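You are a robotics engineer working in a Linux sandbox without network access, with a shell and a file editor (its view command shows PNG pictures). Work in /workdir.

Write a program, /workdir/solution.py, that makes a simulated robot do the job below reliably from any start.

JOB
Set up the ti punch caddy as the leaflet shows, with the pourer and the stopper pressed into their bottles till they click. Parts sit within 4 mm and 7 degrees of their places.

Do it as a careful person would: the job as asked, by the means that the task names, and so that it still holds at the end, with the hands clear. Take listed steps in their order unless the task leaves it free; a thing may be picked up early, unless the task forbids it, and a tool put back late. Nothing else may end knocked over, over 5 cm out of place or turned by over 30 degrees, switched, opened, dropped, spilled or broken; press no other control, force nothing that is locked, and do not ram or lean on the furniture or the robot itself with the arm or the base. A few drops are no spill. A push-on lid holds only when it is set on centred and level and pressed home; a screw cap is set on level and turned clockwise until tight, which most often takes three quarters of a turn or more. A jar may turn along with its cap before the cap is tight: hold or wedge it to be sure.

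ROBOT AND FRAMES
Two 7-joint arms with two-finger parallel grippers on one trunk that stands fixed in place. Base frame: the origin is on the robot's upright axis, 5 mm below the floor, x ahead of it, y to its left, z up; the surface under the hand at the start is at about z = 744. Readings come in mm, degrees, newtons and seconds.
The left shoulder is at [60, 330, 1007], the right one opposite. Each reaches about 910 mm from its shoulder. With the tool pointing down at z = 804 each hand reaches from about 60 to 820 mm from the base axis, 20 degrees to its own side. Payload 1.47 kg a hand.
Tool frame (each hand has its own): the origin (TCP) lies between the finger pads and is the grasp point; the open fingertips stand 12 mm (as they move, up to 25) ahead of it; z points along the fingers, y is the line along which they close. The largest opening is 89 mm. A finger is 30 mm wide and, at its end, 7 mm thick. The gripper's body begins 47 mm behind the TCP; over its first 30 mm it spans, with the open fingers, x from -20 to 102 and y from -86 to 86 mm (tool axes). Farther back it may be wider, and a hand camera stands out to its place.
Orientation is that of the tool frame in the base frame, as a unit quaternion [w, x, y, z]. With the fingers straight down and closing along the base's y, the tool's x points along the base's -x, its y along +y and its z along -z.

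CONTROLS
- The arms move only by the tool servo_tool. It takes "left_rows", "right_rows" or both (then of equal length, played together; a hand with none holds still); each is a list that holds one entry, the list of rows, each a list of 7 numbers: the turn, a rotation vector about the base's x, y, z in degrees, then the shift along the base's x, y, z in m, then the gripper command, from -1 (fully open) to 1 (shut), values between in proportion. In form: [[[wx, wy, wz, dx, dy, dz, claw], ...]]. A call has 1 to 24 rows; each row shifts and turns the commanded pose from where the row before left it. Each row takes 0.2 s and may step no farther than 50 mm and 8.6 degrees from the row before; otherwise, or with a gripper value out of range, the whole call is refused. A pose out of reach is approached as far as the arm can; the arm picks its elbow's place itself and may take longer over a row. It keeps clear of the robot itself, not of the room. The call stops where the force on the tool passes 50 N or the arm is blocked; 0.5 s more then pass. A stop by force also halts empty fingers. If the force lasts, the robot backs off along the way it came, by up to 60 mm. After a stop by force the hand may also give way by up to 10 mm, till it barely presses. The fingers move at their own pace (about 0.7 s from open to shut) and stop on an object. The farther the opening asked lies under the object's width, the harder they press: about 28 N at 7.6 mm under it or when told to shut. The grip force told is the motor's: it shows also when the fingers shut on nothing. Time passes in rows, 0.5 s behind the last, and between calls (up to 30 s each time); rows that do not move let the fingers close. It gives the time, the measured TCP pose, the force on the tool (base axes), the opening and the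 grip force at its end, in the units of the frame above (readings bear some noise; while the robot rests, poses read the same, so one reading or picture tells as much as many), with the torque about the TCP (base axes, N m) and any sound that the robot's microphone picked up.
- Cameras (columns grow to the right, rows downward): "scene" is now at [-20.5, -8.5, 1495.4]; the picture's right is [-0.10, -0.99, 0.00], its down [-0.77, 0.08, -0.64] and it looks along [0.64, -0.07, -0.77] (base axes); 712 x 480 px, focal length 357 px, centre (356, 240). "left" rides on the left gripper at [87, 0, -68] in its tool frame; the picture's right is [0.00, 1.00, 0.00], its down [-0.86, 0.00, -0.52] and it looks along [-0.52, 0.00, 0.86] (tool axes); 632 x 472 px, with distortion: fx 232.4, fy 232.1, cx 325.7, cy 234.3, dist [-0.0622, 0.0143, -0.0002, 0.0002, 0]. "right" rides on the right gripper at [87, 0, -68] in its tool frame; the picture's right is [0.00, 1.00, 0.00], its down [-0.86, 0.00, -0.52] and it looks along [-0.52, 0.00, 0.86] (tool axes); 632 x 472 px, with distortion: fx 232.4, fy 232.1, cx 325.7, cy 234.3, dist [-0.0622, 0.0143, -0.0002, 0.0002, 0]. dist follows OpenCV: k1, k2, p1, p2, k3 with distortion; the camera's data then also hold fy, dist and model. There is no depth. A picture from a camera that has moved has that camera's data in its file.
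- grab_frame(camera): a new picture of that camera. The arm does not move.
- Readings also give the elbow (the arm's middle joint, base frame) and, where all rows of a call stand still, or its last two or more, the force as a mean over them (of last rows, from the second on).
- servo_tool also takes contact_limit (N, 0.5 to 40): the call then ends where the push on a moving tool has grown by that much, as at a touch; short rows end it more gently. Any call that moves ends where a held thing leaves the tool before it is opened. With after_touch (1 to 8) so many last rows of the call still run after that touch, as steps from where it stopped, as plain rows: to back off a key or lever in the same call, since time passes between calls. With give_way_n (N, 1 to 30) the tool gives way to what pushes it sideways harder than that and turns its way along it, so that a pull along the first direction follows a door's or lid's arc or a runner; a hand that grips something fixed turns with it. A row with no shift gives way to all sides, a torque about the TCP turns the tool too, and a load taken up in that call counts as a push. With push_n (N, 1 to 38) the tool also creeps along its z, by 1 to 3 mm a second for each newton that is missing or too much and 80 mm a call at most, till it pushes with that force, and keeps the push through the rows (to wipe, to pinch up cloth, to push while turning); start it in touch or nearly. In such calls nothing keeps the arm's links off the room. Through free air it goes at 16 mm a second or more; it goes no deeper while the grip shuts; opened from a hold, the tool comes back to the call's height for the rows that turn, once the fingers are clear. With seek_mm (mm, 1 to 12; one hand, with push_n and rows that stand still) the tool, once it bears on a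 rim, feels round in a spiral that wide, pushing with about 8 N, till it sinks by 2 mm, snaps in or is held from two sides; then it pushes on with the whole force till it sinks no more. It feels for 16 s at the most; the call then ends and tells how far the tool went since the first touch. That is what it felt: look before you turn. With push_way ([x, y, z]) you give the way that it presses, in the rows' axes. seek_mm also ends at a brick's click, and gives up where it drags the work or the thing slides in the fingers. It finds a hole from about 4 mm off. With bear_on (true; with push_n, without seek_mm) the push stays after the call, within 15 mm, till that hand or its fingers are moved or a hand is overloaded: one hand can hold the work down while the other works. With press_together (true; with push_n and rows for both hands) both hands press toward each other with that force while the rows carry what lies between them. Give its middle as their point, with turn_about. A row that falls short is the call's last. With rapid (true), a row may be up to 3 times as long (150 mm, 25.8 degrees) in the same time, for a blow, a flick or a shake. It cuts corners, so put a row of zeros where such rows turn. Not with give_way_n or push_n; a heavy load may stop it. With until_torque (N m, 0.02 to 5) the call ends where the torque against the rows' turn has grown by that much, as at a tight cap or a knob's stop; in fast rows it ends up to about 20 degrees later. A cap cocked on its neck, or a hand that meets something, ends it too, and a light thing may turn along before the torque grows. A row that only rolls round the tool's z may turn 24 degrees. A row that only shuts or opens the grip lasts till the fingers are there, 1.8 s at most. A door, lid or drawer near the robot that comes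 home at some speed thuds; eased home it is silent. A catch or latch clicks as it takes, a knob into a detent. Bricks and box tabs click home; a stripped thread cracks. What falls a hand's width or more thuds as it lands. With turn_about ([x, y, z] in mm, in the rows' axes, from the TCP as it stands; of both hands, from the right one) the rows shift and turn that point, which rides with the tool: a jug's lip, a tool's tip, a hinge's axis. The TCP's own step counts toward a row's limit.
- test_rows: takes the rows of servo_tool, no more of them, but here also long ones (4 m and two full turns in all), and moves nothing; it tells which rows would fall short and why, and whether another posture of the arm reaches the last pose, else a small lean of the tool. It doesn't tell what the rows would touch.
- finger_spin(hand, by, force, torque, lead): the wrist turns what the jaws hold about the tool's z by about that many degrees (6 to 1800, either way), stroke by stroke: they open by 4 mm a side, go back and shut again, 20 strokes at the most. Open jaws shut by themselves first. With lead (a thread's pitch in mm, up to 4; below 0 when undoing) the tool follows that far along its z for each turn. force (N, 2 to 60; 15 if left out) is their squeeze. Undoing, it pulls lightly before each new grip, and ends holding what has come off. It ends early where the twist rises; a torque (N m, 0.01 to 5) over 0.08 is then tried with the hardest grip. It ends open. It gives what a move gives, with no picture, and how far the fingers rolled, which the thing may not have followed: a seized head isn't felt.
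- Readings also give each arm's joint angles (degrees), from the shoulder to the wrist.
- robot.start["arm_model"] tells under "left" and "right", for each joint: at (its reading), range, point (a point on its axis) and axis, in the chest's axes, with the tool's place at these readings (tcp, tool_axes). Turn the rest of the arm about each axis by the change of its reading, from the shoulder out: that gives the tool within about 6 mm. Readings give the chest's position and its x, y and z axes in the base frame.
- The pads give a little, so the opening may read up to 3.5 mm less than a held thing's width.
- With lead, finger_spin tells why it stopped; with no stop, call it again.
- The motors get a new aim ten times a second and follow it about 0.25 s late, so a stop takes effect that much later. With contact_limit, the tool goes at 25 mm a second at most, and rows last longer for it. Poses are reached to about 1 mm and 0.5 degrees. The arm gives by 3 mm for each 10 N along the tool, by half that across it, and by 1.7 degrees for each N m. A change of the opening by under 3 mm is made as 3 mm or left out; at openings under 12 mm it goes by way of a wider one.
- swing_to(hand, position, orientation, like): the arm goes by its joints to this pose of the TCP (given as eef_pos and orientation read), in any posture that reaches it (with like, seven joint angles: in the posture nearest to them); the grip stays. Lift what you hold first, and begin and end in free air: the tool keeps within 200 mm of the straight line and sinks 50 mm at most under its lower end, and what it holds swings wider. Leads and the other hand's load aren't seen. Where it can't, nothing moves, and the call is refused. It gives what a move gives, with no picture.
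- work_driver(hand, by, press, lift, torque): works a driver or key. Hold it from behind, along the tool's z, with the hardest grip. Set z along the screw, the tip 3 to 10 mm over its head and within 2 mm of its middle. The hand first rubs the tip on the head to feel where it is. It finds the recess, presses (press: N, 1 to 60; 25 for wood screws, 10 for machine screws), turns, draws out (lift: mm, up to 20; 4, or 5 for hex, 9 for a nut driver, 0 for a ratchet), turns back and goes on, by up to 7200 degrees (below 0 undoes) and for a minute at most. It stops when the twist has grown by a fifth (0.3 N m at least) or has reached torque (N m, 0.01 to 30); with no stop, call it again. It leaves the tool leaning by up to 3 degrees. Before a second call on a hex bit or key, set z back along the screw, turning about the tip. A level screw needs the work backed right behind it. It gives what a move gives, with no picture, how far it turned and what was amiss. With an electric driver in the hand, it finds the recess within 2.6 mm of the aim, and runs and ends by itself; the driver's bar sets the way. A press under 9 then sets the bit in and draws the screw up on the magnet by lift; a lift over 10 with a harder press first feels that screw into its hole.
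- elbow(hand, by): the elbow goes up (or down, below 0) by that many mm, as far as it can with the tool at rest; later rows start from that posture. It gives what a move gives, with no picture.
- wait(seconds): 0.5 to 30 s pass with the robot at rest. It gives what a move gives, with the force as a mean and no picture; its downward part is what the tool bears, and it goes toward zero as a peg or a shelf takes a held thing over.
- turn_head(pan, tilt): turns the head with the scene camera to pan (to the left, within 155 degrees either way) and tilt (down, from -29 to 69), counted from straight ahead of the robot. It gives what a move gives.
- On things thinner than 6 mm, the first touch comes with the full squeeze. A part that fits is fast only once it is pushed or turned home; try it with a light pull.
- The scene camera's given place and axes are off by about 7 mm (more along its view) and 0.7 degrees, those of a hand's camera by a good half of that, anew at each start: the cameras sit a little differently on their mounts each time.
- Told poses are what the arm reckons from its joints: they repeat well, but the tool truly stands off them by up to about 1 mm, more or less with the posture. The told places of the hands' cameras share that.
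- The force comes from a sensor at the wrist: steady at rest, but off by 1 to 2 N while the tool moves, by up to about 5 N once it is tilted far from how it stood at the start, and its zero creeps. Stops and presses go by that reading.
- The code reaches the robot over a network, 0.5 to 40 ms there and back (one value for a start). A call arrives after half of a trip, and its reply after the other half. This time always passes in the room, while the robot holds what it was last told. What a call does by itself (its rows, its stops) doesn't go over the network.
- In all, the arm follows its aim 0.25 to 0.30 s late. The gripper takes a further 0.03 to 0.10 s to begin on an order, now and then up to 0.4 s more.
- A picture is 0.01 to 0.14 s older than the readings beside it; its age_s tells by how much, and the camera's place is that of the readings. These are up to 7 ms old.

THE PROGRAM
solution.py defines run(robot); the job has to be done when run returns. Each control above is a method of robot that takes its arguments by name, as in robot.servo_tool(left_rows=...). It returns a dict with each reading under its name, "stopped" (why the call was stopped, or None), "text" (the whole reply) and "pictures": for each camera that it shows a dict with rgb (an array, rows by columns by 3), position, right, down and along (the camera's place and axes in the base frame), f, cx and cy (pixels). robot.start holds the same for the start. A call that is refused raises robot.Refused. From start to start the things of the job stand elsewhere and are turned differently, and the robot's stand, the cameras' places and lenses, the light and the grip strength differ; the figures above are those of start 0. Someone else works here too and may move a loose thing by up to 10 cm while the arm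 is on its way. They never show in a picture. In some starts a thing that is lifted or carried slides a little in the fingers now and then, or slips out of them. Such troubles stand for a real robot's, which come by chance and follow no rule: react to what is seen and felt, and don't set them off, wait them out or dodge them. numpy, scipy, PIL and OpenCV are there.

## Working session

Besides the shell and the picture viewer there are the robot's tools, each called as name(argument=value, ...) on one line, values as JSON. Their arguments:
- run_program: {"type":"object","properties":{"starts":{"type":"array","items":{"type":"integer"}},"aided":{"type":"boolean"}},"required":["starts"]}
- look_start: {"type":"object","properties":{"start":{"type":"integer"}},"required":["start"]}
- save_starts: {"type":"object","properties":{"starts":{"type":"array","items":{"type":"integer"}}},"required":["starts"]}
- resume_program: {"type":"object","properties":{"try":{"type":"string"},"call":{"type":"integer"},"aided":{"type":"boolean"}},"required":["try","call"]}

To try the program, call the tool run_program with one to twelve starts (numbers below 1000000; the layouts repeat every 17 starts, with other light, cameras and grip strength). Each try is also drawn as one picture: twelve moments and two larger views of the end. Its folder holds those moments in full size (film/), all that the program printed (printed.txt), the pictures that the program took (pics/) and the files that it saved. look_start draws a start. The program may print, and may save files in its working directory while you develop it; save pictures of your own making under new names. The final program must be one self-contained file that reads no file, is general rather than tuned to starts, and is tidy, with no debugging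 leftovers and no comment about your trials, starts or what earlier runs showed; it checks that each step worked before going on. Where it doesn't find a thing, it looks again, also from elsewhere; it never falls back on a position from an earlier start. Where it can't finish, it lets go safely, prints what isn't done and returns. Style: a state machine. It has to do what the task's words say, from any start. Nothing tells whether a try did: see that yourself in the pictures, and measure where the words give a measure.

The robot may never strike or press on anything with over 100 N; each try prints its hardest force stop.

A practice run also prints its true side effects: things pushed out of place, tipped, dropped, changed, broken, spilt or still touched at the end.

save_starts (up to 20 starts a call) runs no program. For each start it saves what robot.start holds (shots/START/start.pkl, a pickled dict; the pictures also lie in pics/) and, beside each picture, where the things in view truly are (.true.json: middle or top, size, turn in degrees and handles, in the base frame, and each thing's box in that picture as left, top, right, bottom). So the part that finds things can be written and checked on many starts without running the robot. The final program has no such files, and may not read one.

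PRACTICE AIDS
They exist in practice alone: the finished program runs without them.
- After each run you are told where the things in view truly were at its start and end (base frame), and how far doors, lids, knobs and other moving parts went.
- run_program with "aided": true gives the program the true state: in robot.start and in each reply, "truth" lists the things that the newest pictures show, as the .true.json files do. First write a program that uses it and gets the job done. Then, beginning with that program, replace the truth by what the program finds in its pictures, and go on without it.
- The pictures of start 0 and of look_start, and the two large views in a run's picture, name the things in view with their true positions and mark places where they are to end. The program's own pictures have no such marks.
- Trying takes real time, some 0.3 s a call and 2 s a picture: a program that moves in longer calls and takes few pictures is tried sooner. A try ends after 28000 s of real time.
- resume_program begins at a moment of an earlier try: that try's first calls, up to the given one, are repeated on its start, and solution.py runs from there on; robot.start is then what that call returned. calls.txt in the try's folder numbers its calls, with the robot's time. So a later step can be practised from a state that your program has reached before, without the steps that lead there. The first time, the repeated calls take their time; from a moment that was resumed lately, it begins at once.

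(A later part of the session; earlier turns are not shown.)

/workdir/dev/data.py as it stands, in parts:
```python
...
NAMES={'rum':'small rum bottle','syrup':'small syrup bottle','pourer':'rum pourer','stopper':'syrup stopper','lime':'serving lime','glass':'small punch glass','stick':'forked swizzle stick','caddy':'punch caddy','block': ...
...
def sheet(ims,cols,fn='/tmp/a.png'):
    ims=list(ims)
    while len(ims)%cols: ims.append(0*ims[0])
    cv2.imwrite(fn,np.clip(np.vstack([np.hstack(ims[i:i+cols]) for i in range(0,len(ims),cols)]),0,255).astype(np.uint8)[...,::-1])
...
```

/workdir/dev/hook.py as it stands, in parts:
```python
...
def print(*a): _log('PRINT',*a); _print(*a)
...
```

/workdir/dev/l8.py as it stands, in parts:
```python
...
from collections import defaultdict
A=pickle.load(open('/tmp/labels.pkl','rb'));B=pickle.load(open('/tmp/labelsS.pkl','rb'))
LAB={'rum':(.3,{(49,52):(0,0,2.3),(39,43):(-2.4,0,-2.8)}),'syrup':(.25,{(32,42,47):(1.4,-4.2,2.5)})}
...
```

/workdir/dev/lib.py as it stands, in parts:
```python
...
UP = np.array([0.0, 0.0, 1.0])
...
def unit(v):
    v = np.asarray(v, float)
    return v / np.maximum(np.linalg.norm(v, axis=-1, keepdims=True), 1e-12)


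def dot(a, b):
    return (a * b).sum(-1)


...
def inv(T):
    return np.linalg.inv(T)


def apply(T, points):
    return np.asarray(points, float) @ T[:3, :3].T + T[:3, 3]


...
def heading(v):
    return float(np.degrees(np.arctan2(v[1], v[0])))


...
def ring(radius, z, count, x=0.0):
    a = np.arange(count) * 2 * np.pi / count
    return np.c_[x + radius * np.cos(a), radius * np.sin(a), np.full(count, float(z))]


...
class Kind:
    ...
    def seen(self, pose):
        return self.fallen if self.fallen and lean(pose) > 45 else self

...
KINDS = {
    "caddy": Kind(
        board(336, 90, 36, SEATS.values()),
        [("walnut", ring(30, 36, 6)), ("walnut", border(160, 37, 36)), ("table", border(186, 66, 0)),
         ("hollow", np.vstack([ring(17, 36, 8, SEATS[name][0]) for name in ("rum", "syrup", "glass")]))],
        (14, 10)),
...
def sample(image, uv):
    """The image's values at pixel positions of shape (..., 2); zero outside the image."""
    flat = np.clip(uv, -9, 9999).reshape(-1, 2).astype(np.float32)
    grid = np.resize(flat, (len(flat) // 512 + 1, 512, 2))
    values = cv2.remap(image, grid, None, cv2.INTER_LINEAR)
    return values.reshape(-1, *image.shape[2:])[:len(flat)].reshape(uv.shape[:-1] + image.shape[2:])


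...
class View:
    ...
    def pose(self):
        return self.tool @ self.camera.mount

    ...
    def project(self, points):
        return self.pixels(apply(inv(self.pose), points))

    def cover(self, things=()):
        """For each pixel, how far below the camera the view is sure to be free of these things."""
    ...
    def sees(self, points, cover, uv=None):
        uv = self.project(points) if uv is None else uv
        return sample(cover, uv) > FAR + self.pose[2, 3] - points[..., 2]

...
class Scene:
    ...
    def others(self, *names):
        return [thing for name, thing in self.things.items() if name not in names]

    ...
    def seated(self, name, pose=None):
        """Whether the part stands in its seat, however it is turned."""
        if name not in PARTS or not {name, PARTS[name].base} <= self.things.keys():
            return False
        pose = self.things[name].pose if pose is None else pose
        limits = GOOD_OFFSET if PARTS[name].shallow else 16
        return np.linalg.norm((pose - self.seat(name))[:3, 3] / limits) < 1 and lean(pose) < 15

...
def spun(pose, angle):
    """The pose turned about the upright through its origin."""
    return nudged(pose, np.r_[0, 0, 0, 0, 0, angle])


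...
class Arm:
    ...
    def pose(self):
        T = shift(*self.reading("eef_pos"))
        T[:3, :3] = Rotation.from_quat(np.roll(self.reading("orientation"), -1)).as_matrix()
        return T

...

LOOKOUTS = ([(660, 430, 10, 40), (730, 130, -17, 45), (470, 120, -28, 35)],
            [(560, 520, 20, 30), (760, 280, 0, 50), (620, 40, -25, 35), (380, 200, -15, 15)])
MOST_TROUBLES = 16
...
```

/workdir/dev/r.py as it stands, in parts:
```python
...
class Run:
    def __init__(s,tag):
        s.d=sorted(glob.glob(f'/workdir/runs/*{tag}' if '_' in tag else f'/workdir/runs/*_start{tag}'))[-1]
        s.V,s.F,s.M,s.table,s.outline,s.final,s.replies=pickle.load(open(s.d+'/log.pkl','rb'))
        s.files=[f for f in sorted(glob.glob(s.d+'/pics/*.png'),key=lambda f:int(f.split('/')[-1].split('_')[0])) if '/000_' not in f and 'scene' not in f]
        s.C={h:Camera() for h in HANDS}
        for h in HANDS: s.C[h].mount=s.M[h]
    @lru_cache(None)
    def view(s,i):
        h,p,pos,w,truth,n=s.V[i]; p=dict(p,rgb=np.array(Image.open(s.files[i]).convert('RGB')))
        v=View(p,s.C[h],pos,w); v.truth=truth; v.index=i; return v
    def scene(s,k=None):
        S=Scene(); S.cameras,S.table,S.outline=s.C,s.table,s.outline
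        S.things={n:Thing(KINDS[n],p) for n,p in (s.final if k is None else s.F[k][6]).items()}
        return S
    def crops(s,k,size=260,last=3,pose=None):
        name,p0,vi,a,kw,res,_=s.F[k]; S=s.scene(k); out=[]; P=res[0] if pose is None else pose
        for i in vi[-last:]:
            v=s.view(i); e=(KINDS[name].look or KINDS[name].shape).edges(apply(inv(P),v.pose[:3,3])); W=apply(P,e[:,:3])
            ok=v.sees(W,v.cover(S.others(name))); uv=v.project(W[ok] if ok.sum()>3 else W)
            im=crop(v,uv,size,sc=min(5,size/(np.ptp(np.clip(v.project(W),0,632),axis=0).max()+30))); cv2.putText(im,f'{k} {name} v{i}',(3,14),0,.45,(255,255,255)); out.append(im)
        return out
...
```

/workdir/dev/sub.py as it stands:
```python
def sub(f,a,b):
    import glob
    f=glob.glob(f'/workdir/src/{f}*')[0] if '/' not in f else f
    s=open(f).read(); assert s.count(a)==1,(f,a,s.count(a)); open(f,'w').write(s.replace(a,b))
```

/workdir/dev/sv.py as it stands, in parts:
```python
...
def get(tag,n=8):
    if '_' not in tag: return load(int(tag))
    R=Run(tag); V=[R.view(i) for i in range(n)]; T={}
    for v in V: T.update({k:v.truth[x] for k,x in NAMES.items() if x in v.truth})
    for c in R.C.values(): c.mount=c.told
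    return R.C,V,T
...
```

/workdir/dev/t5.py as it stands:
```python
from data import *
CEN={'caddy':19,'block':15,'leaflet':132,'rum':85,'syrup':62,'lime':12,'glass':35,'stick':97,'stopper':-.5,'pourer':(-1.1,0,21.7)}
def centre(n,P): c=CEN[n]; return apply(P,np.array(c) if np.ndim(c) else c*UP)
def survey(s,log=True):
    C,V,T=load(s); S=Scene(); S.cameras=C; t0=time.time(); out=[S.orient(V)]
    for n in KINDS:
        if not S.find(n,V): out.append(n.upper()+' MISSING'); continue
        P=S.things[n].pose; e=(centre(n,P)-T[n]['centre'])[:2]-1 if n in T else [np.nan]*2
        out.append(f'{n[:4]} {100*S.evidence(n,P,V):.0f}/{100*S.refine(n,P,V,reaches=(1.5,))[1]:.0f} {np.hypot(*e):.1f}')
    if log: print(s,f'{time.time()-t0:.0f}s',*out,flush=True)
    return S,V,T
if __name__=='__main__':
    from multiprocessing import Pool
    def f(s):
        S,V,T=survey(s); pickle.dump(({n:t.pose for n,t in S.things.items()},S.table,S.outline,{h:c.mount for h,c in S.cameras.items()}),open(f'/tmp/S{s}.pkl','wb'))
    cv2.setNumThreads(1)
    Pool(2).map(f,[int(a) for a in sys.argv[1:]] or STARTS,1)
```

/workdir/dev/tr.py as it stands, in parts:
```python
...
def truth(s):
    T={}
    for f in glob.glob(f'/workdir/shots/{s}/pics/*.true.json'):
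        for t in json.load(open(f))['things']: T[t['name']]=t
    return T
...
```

```bash
cd /workdir/dev && cat > /tmp/e.py <<'E'
from sub import sub
sub('80','''(470, 120, -28, 35)],
            [(560, 520, 20, 30), (760, 280, 0, 50), (620, 40, -25, 35), (380, 200, -15, 15)])''','''(470, 120, -28, 35), (430, 330, 50, 35)],
            [(560, 520, 20, 30), (760, 280, 0, 50), (620, 40, -25, 35), (380, 200, -15, 15)],
            [(640, 330, 60, 40), (560, 200, -55, 30), (340, 450, 35, 25)])''')
sub('/workdir/dev/sv.py',"range(n)]; T","range(n if tag<'034' else 10)]; T")
E
PYTHONPATH=. python /tmp/e.py; cd ..; cat T L; ./T 102 'PRINT carry' 30 3 | cut -c1-200 | tail -36;  ./T 106 'PRINT carry' 18 1 | cut -c1-200 | tail -20
```

```text
#!/bin/bash
# T start regex [before] [after] [max]
./L $1 . 99999 | grep -m${5:-1} -B${3:-10} -A${4:-2} -E "$2" | cut -c1-${W:-150}
#!/bin/bash
# L start from-regex [lines]
f=$(ls -d runs/*_start$1 | tail -1)/log.txt
sed -n "/$2/,\$p" $f | sed -e 's/stopped in row [0-9]* ([a-z]* hand): the force on the tool changed by as much as was asked.*got/TOUCH/' -e 's/; the commanded pose is now the measured one//' -e 's/stopped in row [0-9]* ([a-z]* hand)://' -e "s/{'contact_limit': \(.*\)}/c\1/" -e 's/  */ /g' -e 's/,//g' -e 's/TRUE-err/E/' | head -${3:-60}
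[92 149s] fit 176 pourer [17] d [-0.5 -0.6 2.2 -0.2 -2. -0. ] met 0.19 ev 0.19 E [ -0.7 -0.1 -15.6] yaw 0 tilt 90/90
[92 149s] fit 177 pourer [17] d [-0.5 -0.6 6.3 -0.2 -1.8 -0. ] met 0.17 ev 0.19 E [ -0.7 -0.2 -16.6] yaw 0 tilt 90/90
[92 149s] fit 178 pourer [17] d [-0.3 -1.2 -2.2 -0.2 -7.8 0.8] met 0.45 ev 0.69 E [-0.8 -0.7 -1.8] yaw 1 tilt 90/90
[92 149s] fit 179 pourer [17] d [ -0.8 -1.8 -3.8 -16.6 2.7 -1.3] met 0.55 ev 0.24 E [ -1.2 -6.2 -18.9] yaw -41 tilt 121/90
[92 149s] fit 180 pourer [17] d [-0. -1.1 -4.9 -8. -3.9 -1.4] met 0.59 ev 0.68 E [ 0. -0.5 2.1] yaw 8 tilt 84/90
[92 149s] fit 181 pourer [17] d [-0.4 -1.5 -8.3 0.6 -6.8 0.7] met 0.47 ev 0.70 E [-0.8 -1.1 -1.7] yaw 2 tilt 89/90
[92 149s] fit 182 pourer [17] d [ -1.1 -1.4 -2.3 -14.2 -5.7 1.4] met 0.39 ev 0.76 E [ -1.2 -5.1 -10.3] yaw -30 tilt 118/90
[92 149s] fit 183 pourer [17] d [ 0.5 -6. -6. -11.3 3.3 -0.1] met 0.28 ev 0.93 E [ 0.4 -5.4 5.4] yaw 4 tilt 88/90
[92 149s] fit 184 pourer [17] d [-0.4 -2.5 2.7 0.3 -7.2 0.7] met 0.41 ev 0.71 E [-0.9 -2. -2.8] yaw 2 tilt 89/90
[92 149s] fit 185 pourer [17] d [ -0.8 -2.9 1.1 -16.1 2.8 -1.2] met 0.48 ev 0.24 E [ -1.3 -7.1 -19.9] yaw -41 tilt 120/90
[92 149s] fit 186 pourer [17] d [ 0.1 -3.7 -2.5 -11.8 7. -0.7] met 0.55 ev 0.70 E [ 0.3 -3.1 -3.5] yaw 2 tilt 88/90
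[92 149s] fit 187 pourer [17] d [-0.5 -2.3 -7.5 6.2 -3.2 0.3] met 0.51 ev 0.77 E [-1.4 -7.9 -5. ] yaw 10 tilt 84/90
[92 149s] fit 188 pourer [17] d [-0.8 2. -0.4 -2.4 -4.4 0.3] met 0.48 ev 0.77 E [ -1.4 -5.9 -10.4] yaw -21 tilt 106/90
[92 149s] fit 189 pourer [17] d [ -0.7 -8.6 -22.4 -33.5 -3.2 -0.3] met 0.66 ev 0.73 E [ -1.3 -15.5 -24.9] yaw -23 tilt 109/90
[92 149s] fit 190 pourer [17] d [ -1.1 -4.8 -9.6 -29. 0.2 -0.3] met 0.53 ev 0.87 E [ -1.8 -13.5 -13.8] yaw -36 tilt 119/90
[92 149s] fit 191 pourer [17] d [ -0.5 -6.1 -7.8 -30.6 1.4 0.4] met 0.41 ev 0.88 E [ -1.8 -19.8 -20.8] yaw -47 tilt 135/90
[92 149s] fit 192 pourer [17] d [-1.6 -1.2 -1.4 -2.3 -7.6 -2.4] met 0.30 ev 0.71 E [-2.1 -6.9 13.8] yaw 14 tilt 78/90
[92 149s] fit 193 pourer [17] d [-0.3 -0.8 -3.3 -8.4 -2.8 0.6] met 0.50 ev 0.72 E [ -1.2 -6.7 -12.3] yaw -11 tilt 98/90
[92 149s] fit 194 pourer [17] d [-0.4 0.9 -0.4 -8.8 0.3 -0.2] met 0.54 ev 0.24 E [ -1.3 -7.9 -18.9] yaw -31 tilt 113/90
[92 149s] fit 195 pourer [17] d [ -0.9 -9.8 -17.4 -32. -2.5 -0.4] met 0.66 ev 0.75 E [ -1.4 -16.5 -25.4] yaw -22 tilt 108/90
[92 149s] fit 196 pourer [17] d [ -1.2 -6.7 -3.8 -11.1 -4.3 0.4] met 0.43 ev 0.37 E [-0.9 -0.8 -7.7] yaw -14 tilt 101/90
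[92 149s] fit 197 pourer [17] d [-1.2 -5.2 -0.6 -9.9 -3.6 0.9] met 0.36 ev 0.23 E [ -0.9 -2.2 -13.2] yaw -29 tilt 114/90
[92 149s] fit 198 pourer [17] d [-0.5 -6.2 -4.6 -9.8 -0. -0.6] met 0.44 ev 0.67 E [-0.1 0.4 1.6] yaw 6 tilt 86/90
[92 149s] fit 199 pourer [17] d [ -1.2 -5.9 -9.3 -13.1 -3.9 0.2] met 0.44 ev 0.23 E [-0.9 -0.3 -7.9] yaw -16 tilt 103/90
[92 149s] fit 200 pourer [17] d [-1.2 -5.1 -6. -4.5 -4.3 0.9] met 0.43 ev 0.22 E [ -0.9 -1.3 -10.8] yaw -23 tilt 108/90
[92 149s] fit 201 pourer [17] d [-0.3 -5.5 -9.5 -8.5 -1.7 -1.3] met 0.54 ev 0.68 E [0.3 1.1 3.2] yaw 7 tilt 84/90
[92 149s] fit 202 pourer [17] d [-0.6 -2.6 -4.1 -6.3 -0.1 0.7] met 0.24 ev 0.19 E [ -0.6 3.6 -12.3] yaw -9 tilt 96/90
[92 149s] fit 203 pourer [17] d [-0.6 -1.8 1.1 2. -0.3 0.5] met 0.24 ev 0.19 E [ -0.7 2.8 -13.5] yaw -18 tilt 102/90
[92 149s] fit 204 pourer [17] d [-0.6 -2.3 -3. 2. -2.3 0.4] met 0.40 ev 0.22 E [-0.7 3.7 1.7] yaw 23 tilt 74/90
[92 149s] CARRY pourer
[92 149s] PRINT carry: the pourer cannot be set down with this grip
[92 149s] RECOVER pourer
[93 151s] swing r 0.0 p [627.7 -228.9 842.0] f [0.3 -0.3 -0.1] w 14.8 g 28 
[94 156s] servo r [ 0. 0. -69.8] c3 p [627.5 -228.8 779.9] f [0.1 -0.2 0.7] w 14.8 g 28 TOUCH
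[61 97s] servo l [ 2.3 -11.4 -16.9] p [617.2 270.8 790.8] f [-0.1 -0.6 -0.1] w 22.4 g 0 
[62 100s] servo l [ 6.4 -16.3 -30.3] c4 p [623.6 254.9 760.6] f [0.5 -0.5 -0.2] w 22.4 g 0 
[63 101s] servo l [0. 0. 0.] p [624.0 254.8 760.4] f [0.0 -0.6 -0.2] w 7.6 g 28 
[63 101s] LIFT pourer
[64 103s] servo l [ 0.1 -0.4 62.3] p [623.9 255.1 823.2] f [0.1 -0.5 -0.4] w 7.6 g 28 
[66 104s] fit 39 pourer [14] d [ 0.1 0.3 0.2 -2.2 5.7 0.1] met 0.54 ev 0.59 E [ 0.1 0.3 -1.1] yaw -2 tilt 90/90
[66 104s] fit 40 pourer [14] d [ 0. 0.2 0.2 -1.3 3.3 0.1] met 0.42 ev 0.75 E [ 0.3 0.4 -1. ] yaw -3 tilt 90/90
[66 104s] fit 41 pourer [14] d [ 0.6 0. 0. -0.8 2.1 0.1] met 0.71 ev 0.52 E [ 0.5 0.1 -1.4] yaw -2 tilt 90/90
[66 104s] fit 42 pourer [14] d [ 0.8 -0.1 -0.1 -0. -0. 0.1] met 0.61 ev 0.61 E [ 1.3 0.2 -1. ] yaw -3 tilt 90/90
[66 104s] fit 43 pourer [14] d [ 0.8 -0.1 -0.1 1.2 -3. 0. ] met 0.65 ev 0.55 E [ 0.6 -0.1 -1.4] yaw -3 tilt 90/90
[66 104s] fit 44 pourer [14] d [ 0.8 -0.1 -0.1 -0. 0. 0. ] met 0.57 ev 0.56 E [ 1.3 0.2 -0.8] yaw -3 tilt 90/90
[66 104s] fit 45 pourer [14] d [ 0.9 -0.1 -0.1 1. -2.5 -0. ] met 0.52 ev 0.54 E [ 0.5 -0.2 -1.5] yaw 177 tilt 90/90
[66 104s] fit 46 pourer [14] d [ 0.4 -0.1 4.6 -1.7 4.5 0.3] met 0.58 ev 0.60 E [0.3 0. 0.3] yaw -2 tilt 90/90
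[66 104s] fit 47 pourer [14] d [ 0.3 0.1 8.5 -2.1 5.5 0.3] met 0.61 ev 0.60 E [ 0.2 0.1 -0.7] yaw -2 tilt 90/90
[66 104s] fit 48 pourer [14] d [ 0.2 0.2 12.8 -2.4 6.1 0.4] met 0.65 ev 0.59 E [ 0.1 0.3 -1.5] yaw -2 tilt 90/90
[66 104s] fit 49 pourer [14] d [ 0.4 0.4 15.5 -3.4 8.8 0.6] met 0.76 ev 0.56 E [ 0.2 0.4 -3.8] yaw -2 tilt 90/90
[66 104s] fit 50 pourer [14] d [ 0.5 0.4 18.2 0. -0.2 0.1] met 0.55 ev 0.67 E [ 0.6 0.5 -6.1] yaw -3 tilt 90/90
[66 104s] CARRY pourer
[66 104s] PRINT carry: the pourer cannot be set down with this grip
[66 104s] RECOVER pourer
```

```bash
cd /workdir; cat > N <<'E'
#!/bin/bash
# N start regex [before] [after] [max]  (no fit lines)
./L $1 . 99999 | grep -v '\] fit ' | grep -m${5:-1} -B${3:-10} -A${4:-2} -E "$2" | cut -c1-${W:-150}
E
chmod +x N; ./N 102 'PRINT carry' 14 0; ./L 102 . 9999 | grep '^\[92 ' | head -9 | cut -c1-150;  ./N 106 'PRINT carry' 16 0; ./L 106 . 9999 | grep -E 'plan|PRINT'|cut -c1-150; cd dev; python r.py 033_start102:v17 033_start106:v14
```

```text
[80 122s] plan pourer right cost 7.2 w 13.8 82/0 > 120/0 [ 630.9 -209.7 761.6] [422.5 -84.3 761.6]
[80 122s] REACH pourer
[81 134s] swing l 1.0 p [447.0 400.8 1060.1] f [-0.7 -0.9 0.6] w 40.3 g 0 
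[82 135s] swing l 0.0 p [420.2 379.8 1110.5] f [-0.8 -0.4 0.9] w 40.3 g 0 
[83 136s] servo r [0. 0. 0.] p [419.6 -380.1 1109.9] f [0.2 0.0 0.1] w 29.9 g 0 
[84 139s] swing r 0.0 p [628.7 -227.6 835.0] f [-0.1 -0.4 0.2] w 29.9 g 0 
[86 140s] search pourer [ 632.2 -215.2 761.6] 0.92
[86 140s] GRASP pourer
[87 142s] servo r [ 0.1 -1. -19.9] p [628.4 -227.9 816.1] f [0.1 0.0 0.2] w 29.5 g 0 
[88 145s] servo r [ 0. 0. -35.] c4 p [628.5 -228.4 780.2] f [0.2 -0.2 0.3] w 29.5 g 0 
[89 146s] servo r [0. 0. 0.] p [628.3 -228.4 780.0] f [0.1 -0.1 0.3] w 14.8 g 28 
[89 146s] LIFT pourer
[90 148s] servo r [-0.5 0.2 61.9] p [627.7 -228.9 842.4] f [0.1 -0.2 -0.2] w 14.8 g 28 
[92 149s] CARRY pourer
[92 149s] PRINT carry: the pourer cannot be set down with this grip
[92 149s] fit 166 pourer [17] d [-0. 0.4 -0.5 -0.4 -4.7 -0. ] met 0.44 ev 0.62 E [-0.2 0.9 -0.4] yaw 0 tilt 90/90
[92 149s] fit 167 pourer [17] d [ -0.9 0.2 -0.1 -1.3 -15.2 -0.1] met 0.49 ev 0.67 E [-0.8 0.6 0.4] yaw -0 tilt 90/90
[92 149s] fit 168 pourer [17] d [-0. 0.4 -0.6 -0.2 -2.1 -0. ] met 0.35 ev 0.60 E [-0.4 0.9 -0.5] yaw 0 tilt 90/90
[92 149s] fit 169 pourer [17] d [-0.9 0.2 -0.1 -0.4 -5. 0. ] met 0.48 ev 0.67 E [-0.8 0.6 0.4] yaw 0 tilt 90/90
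[92 149s] fit 170 pourer [17] d [-0.1 0.4 -0.5 0.1 1.2 0. ] met 0.37 ev 0.53 E [-0.8 0.9 -0.6] yaw 0 tilt 90/90
[92 149s] fit 171 pourer [17] d [ 0.1 0.4 -0.5 0.1 1.1 -0.1] met 0.66 ev 0.68 E [0.3 0.8 0.1] yaw -0 tilt 90/90
[92 149s] fit 172 pourer [17] d [-0.9 0.2 -0.1 0.1 1.1 0. ] met 0.33 ev 0.60 E [-1.8 0.7 -0.1] yaw -180 tilt 90/90
[92 149s] fit 173 pourer [17] d [-0.1 -0.3 1.6 -0.3 -3.3 -0.1] met 0.42 ev 0.62 E [-0.3 0.1 -1.3] yaw 0 tilt 90/90
[92 149s] fit 174 pourer [17] d [-0.5 -0.3 -2.8 -0.2 -2.9 0. ] met 0.31 ev 0.20 E [ -0.8 0.2 -10.6] yaw 0 tilt 90/90
[54 80s] label rum True misturn -1.0 E [-0.8 0.2 -0.9] yaw -0 tilt 0/0
[54 80s] CHOOSE rum
[54 80s] PLAN pourer
[54 80s] plan pourer left cost 10.2 w 6.4 -68/30 > -60/30 [640.2 219.3 741.9] [ 442.5 -324.3 741.9]
[54 80s] REACH pourer
[55 88s] servo l [0. 0. 0.] p [677.1 137.9 839.9] f [0.3 -0.2 0.2] w 22.4 g 0 
[56 91s] swing l 2.0 p [653.6 192.0 930.4] f [0.3 0.1 -0.1] w 22.4 g 0 
[57 94s] swing l 1.0 p [622.3 264.7 929.8] f [0.1 -0.3 -0.1] w 22.4 g 0 
[58 95s] swing l 0.0 p [615.3 282.9 807.3] f [0.1 -0.6 -0.1] w 22.4 g 0 
[60 96s] GRASP pourer
[61 97s] servo l [ 2.3 -11.4 -16.9] p [617.2 270.8 790.8] f [-0.1 -0.6 -0.1] w 22.4 g 0 
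[62 100s] servo l [ 6.4 -16.3 -30.3] c4 p [623.6 254.9 760.6] f [0.5 -0.5 -0.2] w 22.4 g 0 
[63 101s] servo l [0. 0. 0.] p [624.0 254.8 760.4] f [0.0 -0.6 -0.2] w 7.6 g 28 
[63 101s] LIFT pourer
[64 103s] servo l [ 0.1 -0.4 62.3] p [623.9 255.1 823.2] f [0.1 -0.5 -0.4] w 7.6 g 28 
[66 104s] CARRY pourer
[66 104s] PRINT carry: the pourer cannot be set down with this grip
[28 34s] plan rum left cost 0.5 w 24.6 90/-15 > -105/-15 [480. 209.7 729.3] [719.6 253.3 743.3]
[54 80s] plan pourer left cost 10.2 w 6.4 -68/30 > -60/30 [640.2 219.3 741.9] [ 442.5 -324.3 741.9]
[66 104s] PRINT carry: the pourer cannot be set down with this grip
[96 140s] plan pourer left cost 7.6 w 25.6 -66/45 > 71/-45 [641.4 219.8 741.8] [719.4 253.1 912.7]
[137 198s] plan pourer left cost 0.2 w 25.6 -29/15 > 32/15 [718.9 252.2 913.6] [718.7 252.8 912.6]
[195 263s] plan syrup right cost 0.5 w 22.2 15/45 > 25/45 [ 846.7 -126. 728.9] [731.2 180. 747.3]
[245 322s] plan syrup left cost 0.1 w 22.2 51/-0 > -49/0 [729.4 181. 747.4] [730.3 179.3 747.4]
[266 351s] plan syrup left cost 6.9 w 22.2 -52/0 > -86/0 [729.8 180.2 747.3] [730.3 179.3 747.4]
[293 386s] plan syrup left cost 0.4 w 22.2 140/-0 > -31/0 [729.2 180. 746.7] [730.3 179.3 747.4]
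[312 416s] plan syrup left cost 6.6 w 22.2 -100/0 > -117/0 [729.5 180.6 747.4] [730.3 179.3 747.4]
[351 466s] plan syrup left cost 0.3 w 22.2 -101/0 > -34/0 [729.1 180.2 747. ] [730.3 179.3 747.4]
[371 496s] plan syrup left cost 6.6 w 22.2 -12/0 > -117/0 [729.6 179.5 747.2] [730.3 179.3 747.4]
[409 543s] plan syrup left cost 0.3 w 22.2 -99/0 > -34/0 [729.9 179.2 746.9] [730.3 179.3 747.4]
[429 574s] plan syrup left cost 0.3 w 22.2 27/-0 > -34/0 [729.7 179.5 747.2] [730.3 179.3 747.4]
[429 574s] plan stopper right cost 2.1 w 23.6 53/0 > -6/90 [ 748.2 -161.5 740.8] [729.5 179.6 872.2]
[471 631s] plan lime left cost 0.5 w 51 90/-15 > 63/-15 [571.6 -96.8 729.1] [740.5 113.7 762.4]
[506 692s] plan glass left cost 0.1 w 56 -0/15 > -23/15 [547.8 366.9 729.1] [750.9 43.6 753.5]
[530 726s] plan stick left cost 0.2 w 7 87/-12 > -9/75 [451.3 154.7 733.4] [758.2 -10.3 736.6]
[560 762s] plan stick right cost 1.0 w 7 15/63 > 15/60 [760.3 -11.1 736.5] [759.1 -10.8 736.7]
[611 839s] PRINT Not done: the syrup may be turned or lean in its seat.
[611 839s] PRINT time 839 calls 611 pics 102 cpu 107
```

View /tmp/a.png

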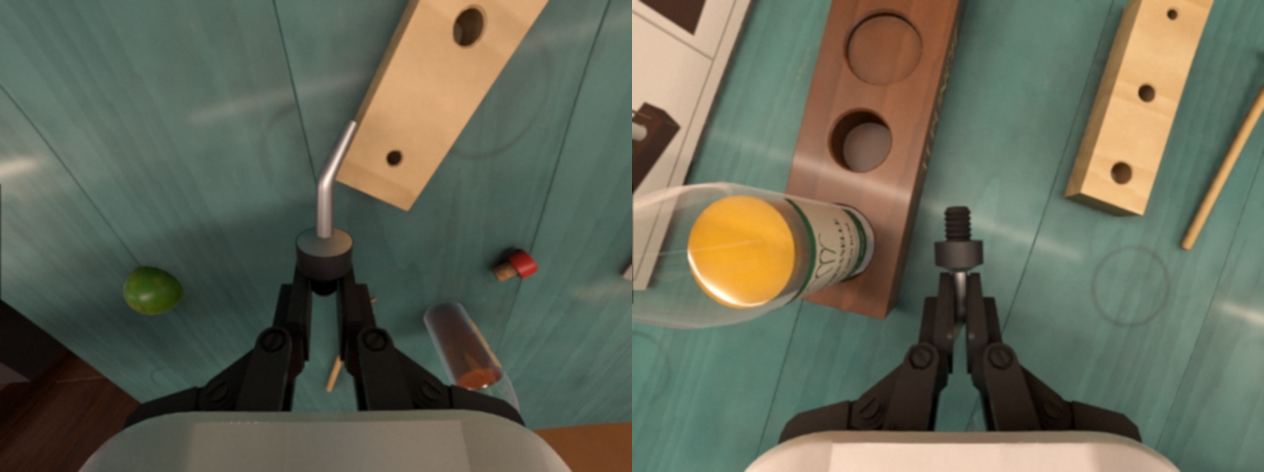

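```bash
cd /workdir; ./L 106 . 9999 | grep -E -B2 'label syrup' | grep -E 'label' | cut -c1-150; ./L 106 . 9999 | grep -E '^\[(26[0-6]|34[0-9]|35[01]) ' | grep -v 'fit' | cut -c1-130 | head -30; ./L 102 . 9999 | grep -B12 'PRINT press' | cut -c1-150
```

```text
[28 34s] label syrup True misturn -9.9 E [ 0.6 1.2 -0.2] yaw -1 tilt 0/0
[229 305s] label syrup False misturn 12.2 E [ 0.4 0.6 -0.1] yaw 10 tilt 0/0
[236 312s] label syrup False misturn 12.2 E [ 0.4 0.8 -0.1] yaw 10 tilt 0/0
[245 322s] label syrup True misturn 4.2 E [ 0.3 0.9 -0.1] yaw 2 tilt 0/0
[266 351s] label syrup True misturn 175.7 E [-0.3 -0.7 -0.2] yaw 179 tilt 0/0
[288 382s] label syrup False misturn 134.2 E [-0.7 -1.3 -0.5] yaw -167 tilt 0/0
[293 386s] label syrup True misturn -58.8 E [-0.7 -1.1 -0.8] yaw 0 tilt 0/0
[312 416s] label syrup True misturn 177.0 E [-0.4 -0.4 -0.1] yaw 177 tilt 0/0
[335 448s] label syrup False misturn 27.9 E [-1. -1.3 -0.6] yaw 85 tilt 0/0
[339 451s] label syrup False misturn 2.9 E [-1.1 -1.2 -0.8] yaw 60 tilt 0/0
[347 462s] label syrup False misturn 2.9 E [-0.9 -0.9 -0.7] yaw 60 tilt 0/0
[351 466s] label syrup True misturn -56.1 E [-0.9 -0.8 -0.5] yaw 1 tilt 0/0
[371 496s] label syrup True misturn 177.0 E [-0.5 -0.5 -0.3] yaw 178 tilt 0/0
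[393 526s] label syrup False misturn 28.3 E [-0.2 -1.2 -0.5] yaw 85 tilt 0/0
[397 529s] label syrup False misturn 2.3 E [-0.2 -1.1 -0.8] yaw 59 tilt 0/0
[405 540s] label syrup False misturn 2.3 E [-0. -0.8 -0.7] yaw 59 tilt 0/0
[409 543s] label syrup True misturn -55.7 E [-0. -0.8 -0.6] yaw 1 tilt 0/0
[429 574s] label syrup True misturn 176.8 E [-0.4 -0.5 -0.3] yaw 178 tilt 0/0
[262 346s] swing l 0.0 p [609.4 184.6 1081.8] f [0.7 0.1 0.1] w 37.5 g 0 
[263 348s] swing l 0.0 p [603.5 146.5 1013.9] f [0.7 -0.5 0.4] w 37.5 g 0 
[264 350s] swing l 1.0 p [718.2 108.2 810.9] f [0.7 -0.5 0.4] w 37.5 g 0 
[266 351s] label syrup True misturn 175.7 E [-0.3 -0.7 -0.2] yaw 179 tilt 0/0
[266 351s] PLAN syrup
[266 351s] plan syrup left cost 6.9 w 22.2 -52/0 > -86/0 [729.8 180.2 747.3] [730.3 179.3 747.4]
[266 351s] REACH syrup
[340 454s] swing l 2.0 p [602.3 197.1 850.8] f [0.1 -0.8 0.4] w 38.4 g 0 
[341 456s] swing l 0.0 p [620.7 179.4 850.6] f [0.3 -0.5 0.4] w 38.4 g 0 
[342 457s] swing l 0.0 p [638.0 160.8 851.3] f [0.4 -0.3 0.4] w 38.4 g 0 
[343 458s] swing l 1.0 p [656.8 142.0 850.8] f [0.4 -0.3 0.5] w 38.4 g 0 
[344 460s] swing l 1.0 p [673.9 123.3 851.7] f [0.5 -0.5 0.5] w 38.4 g 0 
[345 461s] swing l 1.0 p [723.5 106.1 810.4] f [0.2 -0.3 0.4] w 38.4 g 0 
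[347 462s] label syrup False misturn 2.9 E [-0.9 -0.9 -0.7] yaw 60 tilt 0/0
[348 464s] swing l 1.0 p [648.4 110.0 811.6] f [0.5 -0.4 0.7] w 38.4 g 0 
[349 465s] swing l 1.0 p [648.8 109.6 800.8] f [0.5 -0.3 0.6] w 38.4 g 0 
[351 466s] label syrup True misturn -56.1 E [-0.9 -0.8 -0.5] yaw 1 tilt 0/0
[351 466s] PLAN syrup
[351 466s] plan syrup left cost 0.3 w 22.2 -101/0 > -34/0 [729.1 180.2 747. ] [730.3 179.3 747.4]
[351 466s] REACH syrup
[248 371s] swing l 1.0 p [618.0 379.4 1033.1] f [-0.5 0.0 0.4] w 11.5 g 0 
[250 372s] fit 412 pourer [44] d [-1.1 -0.3 -0. 0. -0. 0. ] met 0.47 ev 0.11 E [-1.2 0.9 -0.8] yaw 1 tilt 0/0
[251 375s] servo l [ 0. -0.3 -56.1] c6 p [618.3 378.3 976.5] f [0.0 -0.2 0.5] w 11.5 g 0 
[252 376s] servo l [ 0. 0. -4.] p [618.8 378.7 975.0] f [-0.3 -0.3 3.2] w 11.5 g 0 
[253 377s] servo l [-0.4 -0.3 -4. ] p [618.9 378.6 974.7] f [-0.6 -0.2 7.9] w 11.5 g 0 
[254 378s] servo l [-0.6 -0.2 -4. ] p [618.8 378.2 974.1] f [-1.6 -0.5 13.3] w 11.9 g 1 
[255 378s] servo l [-0.8 -0. -4. ] p [618.5 378.0 973.9] f [-1.6 -0.6 16.8] w 13.0 g 2 
[256 379s] servo l [-0.6 0.1 -4. ] p [618.4 378.0 973.7] f [-2.9 -0.5 21.9] w 13.3 g 2 
[257 380s] servo l [-0.9 0.1 -4. ] p [618.2 378.3 973.1] f [-3.8 -0.3 26.9] w 10.4 g 10 heard=snap
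[258 382s] servo l [ 3.4 0.3 26. ] p [618.7 379.1 978.2] f [-0.2 0.0 0.4] w 12.2 g 0 the held thing left the tool
[259 383s] servo l [-0.7 0. 54.8] p [617.9 379.2 1033.6] f [-0.1 -0.1 0.2] w 12.2 g 0 
[261 384s] fit 413 pourer [45] d [ 1.7 -0. -0. 0. 0. 0. ] met 0.44 ev 0.10 E [1.6 1.1 0.2] yaw 0 tilt 0/0
[261 384s] PRINT press: the pourer has given way to the side
```

```bash
cd /workdir/dev; cat > s5.py <<'E'
from r import *
R=Run('033_start106'); ix=[i for i,v in enumerate(R.V) if 255<v[5]<267]; print(ix)
sheet([R.view(i).image for i in ix]+[Run('033_start102').view(i).image for i in (44,45)],2)
E
python s5.py; cat m5.py
```

```text
[43, 44]
from r import *
from h1 import err
def job(d):
    R=Run(d.split('/')[-1]); out=[]; seen=set()
    for k,f in enumerate(R.F):
        n=f[0]; key=(n,tuple(f[2]))
        if key in seen or not f[3] or n not in NM: continue
        V=[R.view(i) for i in f[2]] if len(f[2])<6 else None
        if V is None or not V[-1].truth.get(NAMES[n]): continue
        S=R.scene(k); mets=[]; g=S.refine
        def rf(*a,**k):
            o=g(*a,**k); mets.append((o[1],wrap(heading(o[0][:,0])-V[-1].truth[NAMES[n]]['yaw'],PARTS[n].period or 360))); return o
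        S.refine=rf
        if MODE=='m' and tuple(f[3][0])==IN_SEAT and len(V)>1: ok=S.measure(n,V)
        elif MODE=='l' and tuple(f[3][0][:3])==(3,3,.3): ok=S.locate(n,V)
        else: continue
        seen.add(key); P=S.things[n].pose
        y=wrap(heading(P[:,0])-V[-1].truth[NAMES[n]]['yaw'],PARTS[n].period or 360)
        out.append((d.split('/')[-1][1:].replace('start',''),k,n,ok,y,max([m for m,a in mets if abs(a)<8]+[0]),max([m for m,a in mets if abs(a)>=8]+[0]),np.linalg.norm(err(n,P,V[-1])[:2])))
    return out
MODE=sys.argv[1]; NM=sys.argv[2].split(',')
if __name__=='__main__':
    from multiprocessing import Pool
    A=sum(Pool(2).map(job,sorted(sum((glob.glob(f'/workdir/runs/{a}*') for a in sys.argv[3:]),[])),1),[])
    for n in NM: print(n,' | '.join(f"{d}:{k}{'' if ok else ' NO'} {y:.0f}° {100*a:.0f}/{100*b:.0f}"+(f' e{e:.1f}' if e>2.2 else '') for d,k,m,ok,y,a,b,e in A if m==n))
```

View /tmp/a.png

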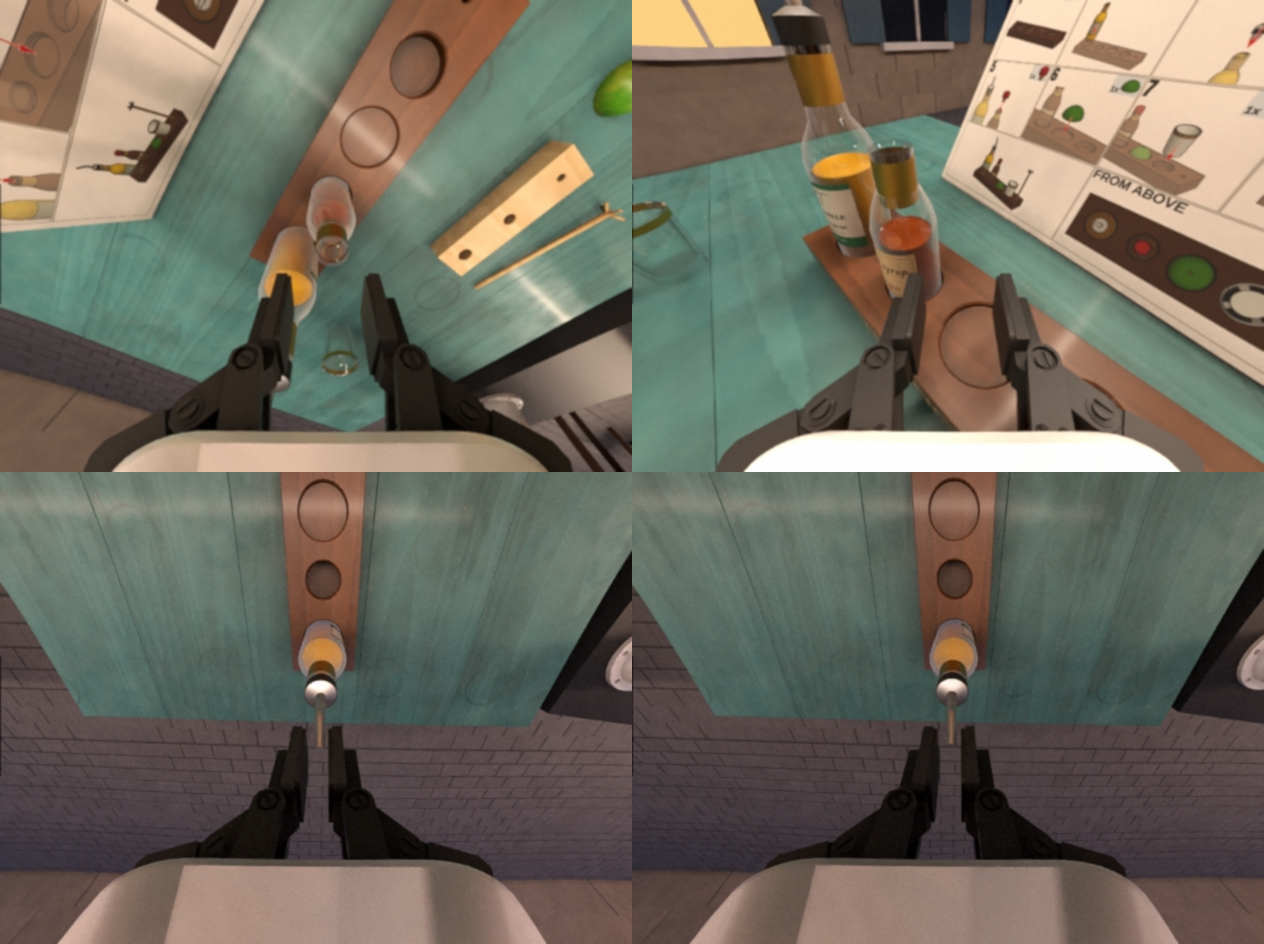

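```bash
cd /workdir/dev; cat > lb1.py <<'E'
from r import *
def job(d):
    R=Run(d.split('/')[-1]); out=[]; seen=set()
    for k,f in enumerate(R.F):
        n=f[0]
        if n not in('rum','syrup') or f[4].get('reaches')!=(3,2,1.5) or (n,f[2][0]) in seen: continue
        seen.add((n,f[2][0])); v=R.view(f[2][0]); t=v.truth.get(NAMES[n]); S=R.scene(k)
        if not t or t['tilt']>5 or np.linalg.norm(f[5][0][:2,3]-t['centre'][:2])>6: continue
        P=spun(f[5][0],t['yaw']-heading(f[5][0][:,0])); r=KINDS[n].label[0]
        toward=unit(apply(inv(P),v.pose[:3,3])-ring(r,50,360))
        pts=apply(P,np.stack([ring(r,z,360) for z in range(100)]))
        uv=v.project(pts)
        out.append(dict(n=n,run=d.split('/')[-1],i=v.index,seated=S.seated(n),toward=toward.astype('f4'),tones=sample(np.dstack(v.tones),uv).astype('f2'),rgb=sample(v.image,uv).astype('u1'),seen=v.sees(pts,v.cover(S.others(n))),dist=np.linalg.norm(v.pose[:3,3]-apply(P,50*UP))))
    return out
if __name__=='__main__':
    from multiprocessing import Pool
    A=sum(Pool(2).map(job,[d for d in sorted(glob.glob('/workdir/runs/*')) if d.split('/')[-1]>='024'],1),[])
    pickle.dump(A,open('/tmp/labels.pkl','wb')); print(len(A),sum(a['seated'] for a in A))
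    B=[a for a in A if a['n']=='syrup' and a['seated']]; ims=[]
    for a in [b for b in B if b['run'].endswith('106') and b['i'] in(43,44)]+B[::4]:
        im=np.roll(a['rgb']*(a['seen']&(dot(a['toward'],ring(1,0,360))>0))[...,None],-90,1)[80:10:-1].copy(); cv2.putText(im,f"{a['run'][9:]}:{a['i']} {np.degrees(np.arcsin(a['toward'][0,2])):.0f}",(3,68),0,.35,(255,255,255)); im[:5,[110,250]]=255; ims.append(im)
    sheet(ims[:36],3)
E
OMP_NUM_THREADS=1 python lb1.py
```

```text
multiprocessing.pool.RemoteTraceback: 
"""
Traceback (most recent call last):
  File "/workdir/dev/lb1.py", line 3, in job
    R=Run(d.split('/')[-1]); out=[]; seen=set()
  File "/workdir/dev/r.py", line 6, in __init__
    s.V,s.F,s.M,s.table,s.outline,s.final,s.replies=pickle.load(open(s.d+'/log.pkl','rb'))
                                                                ~~~~^^^^^^^^^^^^^^^^^^^^^
FileNotFoundError: [Errno 2] No such file or directory: '/workdir/runs/026_start10/log.pkl'
"""

The above exception was the direct cause of the following exception:

Traceback (most recent call last):
  File "/workdir/dev/lb1.py", line 17, in <module>
    A=sum(Pool(2).map(job,[d for d in sorted(glob.glob('/workdir/runs/*')) if d.split('/')[-1]>='024'],1),[])
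          ~~~~~~~~~~~^^^^^^^^^^^^^^^^^^^^^^^^^^^^^^^^^^^^^^^^^^^^^^^^^^^^^^^^^^^^^^^^^^^^^^^^^^^^^^^^^^^^
FileNotFoundError: [Errno 2] No such file or directory: '/workdir/runs/026_start10/log.pkl'
```

View /tmp/a.png

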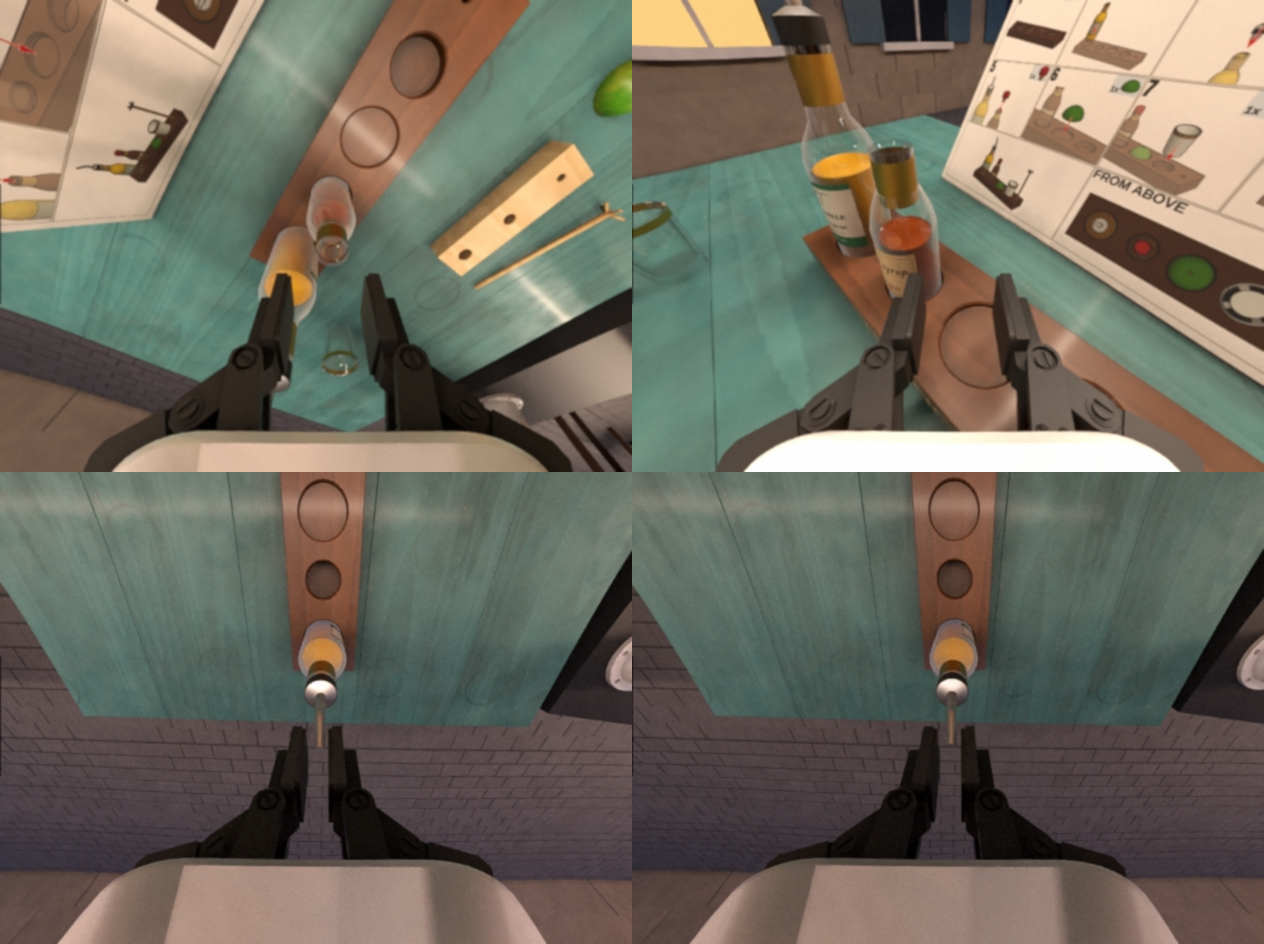

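```bash
cd /workdir/dev; sed -i "s#\[d for d in sorted(glob.glob('/workdir/runs/\*')) if d.split('/')\[-1\]>='024'\]#[d[:-8] for d in sorted(glob.glob('/workdir/runs/*/log.pkl')) if d.split('/')[-2]>='024']#" lb1.py; OMP_NUM_THREADS=1 python lb1.py
```

```text
Still running in the background as job /tmp/bash_jobs.1000/60b3d07dcd37 (pid 9204).
```

```bash
ps aux | grep lb1 | head; free -m; kill -- -$(cat /tmp/bash_jobs.1000/60b3d07dcd37/pid)
```

```text
agent     9233  0.0  0.0   4320  2696 ?        S    04:26   0:00 grep lb1
               total        used        free      shared  buff/cache   available
Mem:            3984        2315        1753          13          79        1669
Swap:              0           0           0
```

```bash
cd /workdir/dev; sed -i 's/@lru_cache(None)/@lru_cache(24)/' r.py; OMP_NUM_THREADS=1 timeout 300 python lb1.py
```

```text
760 240
```

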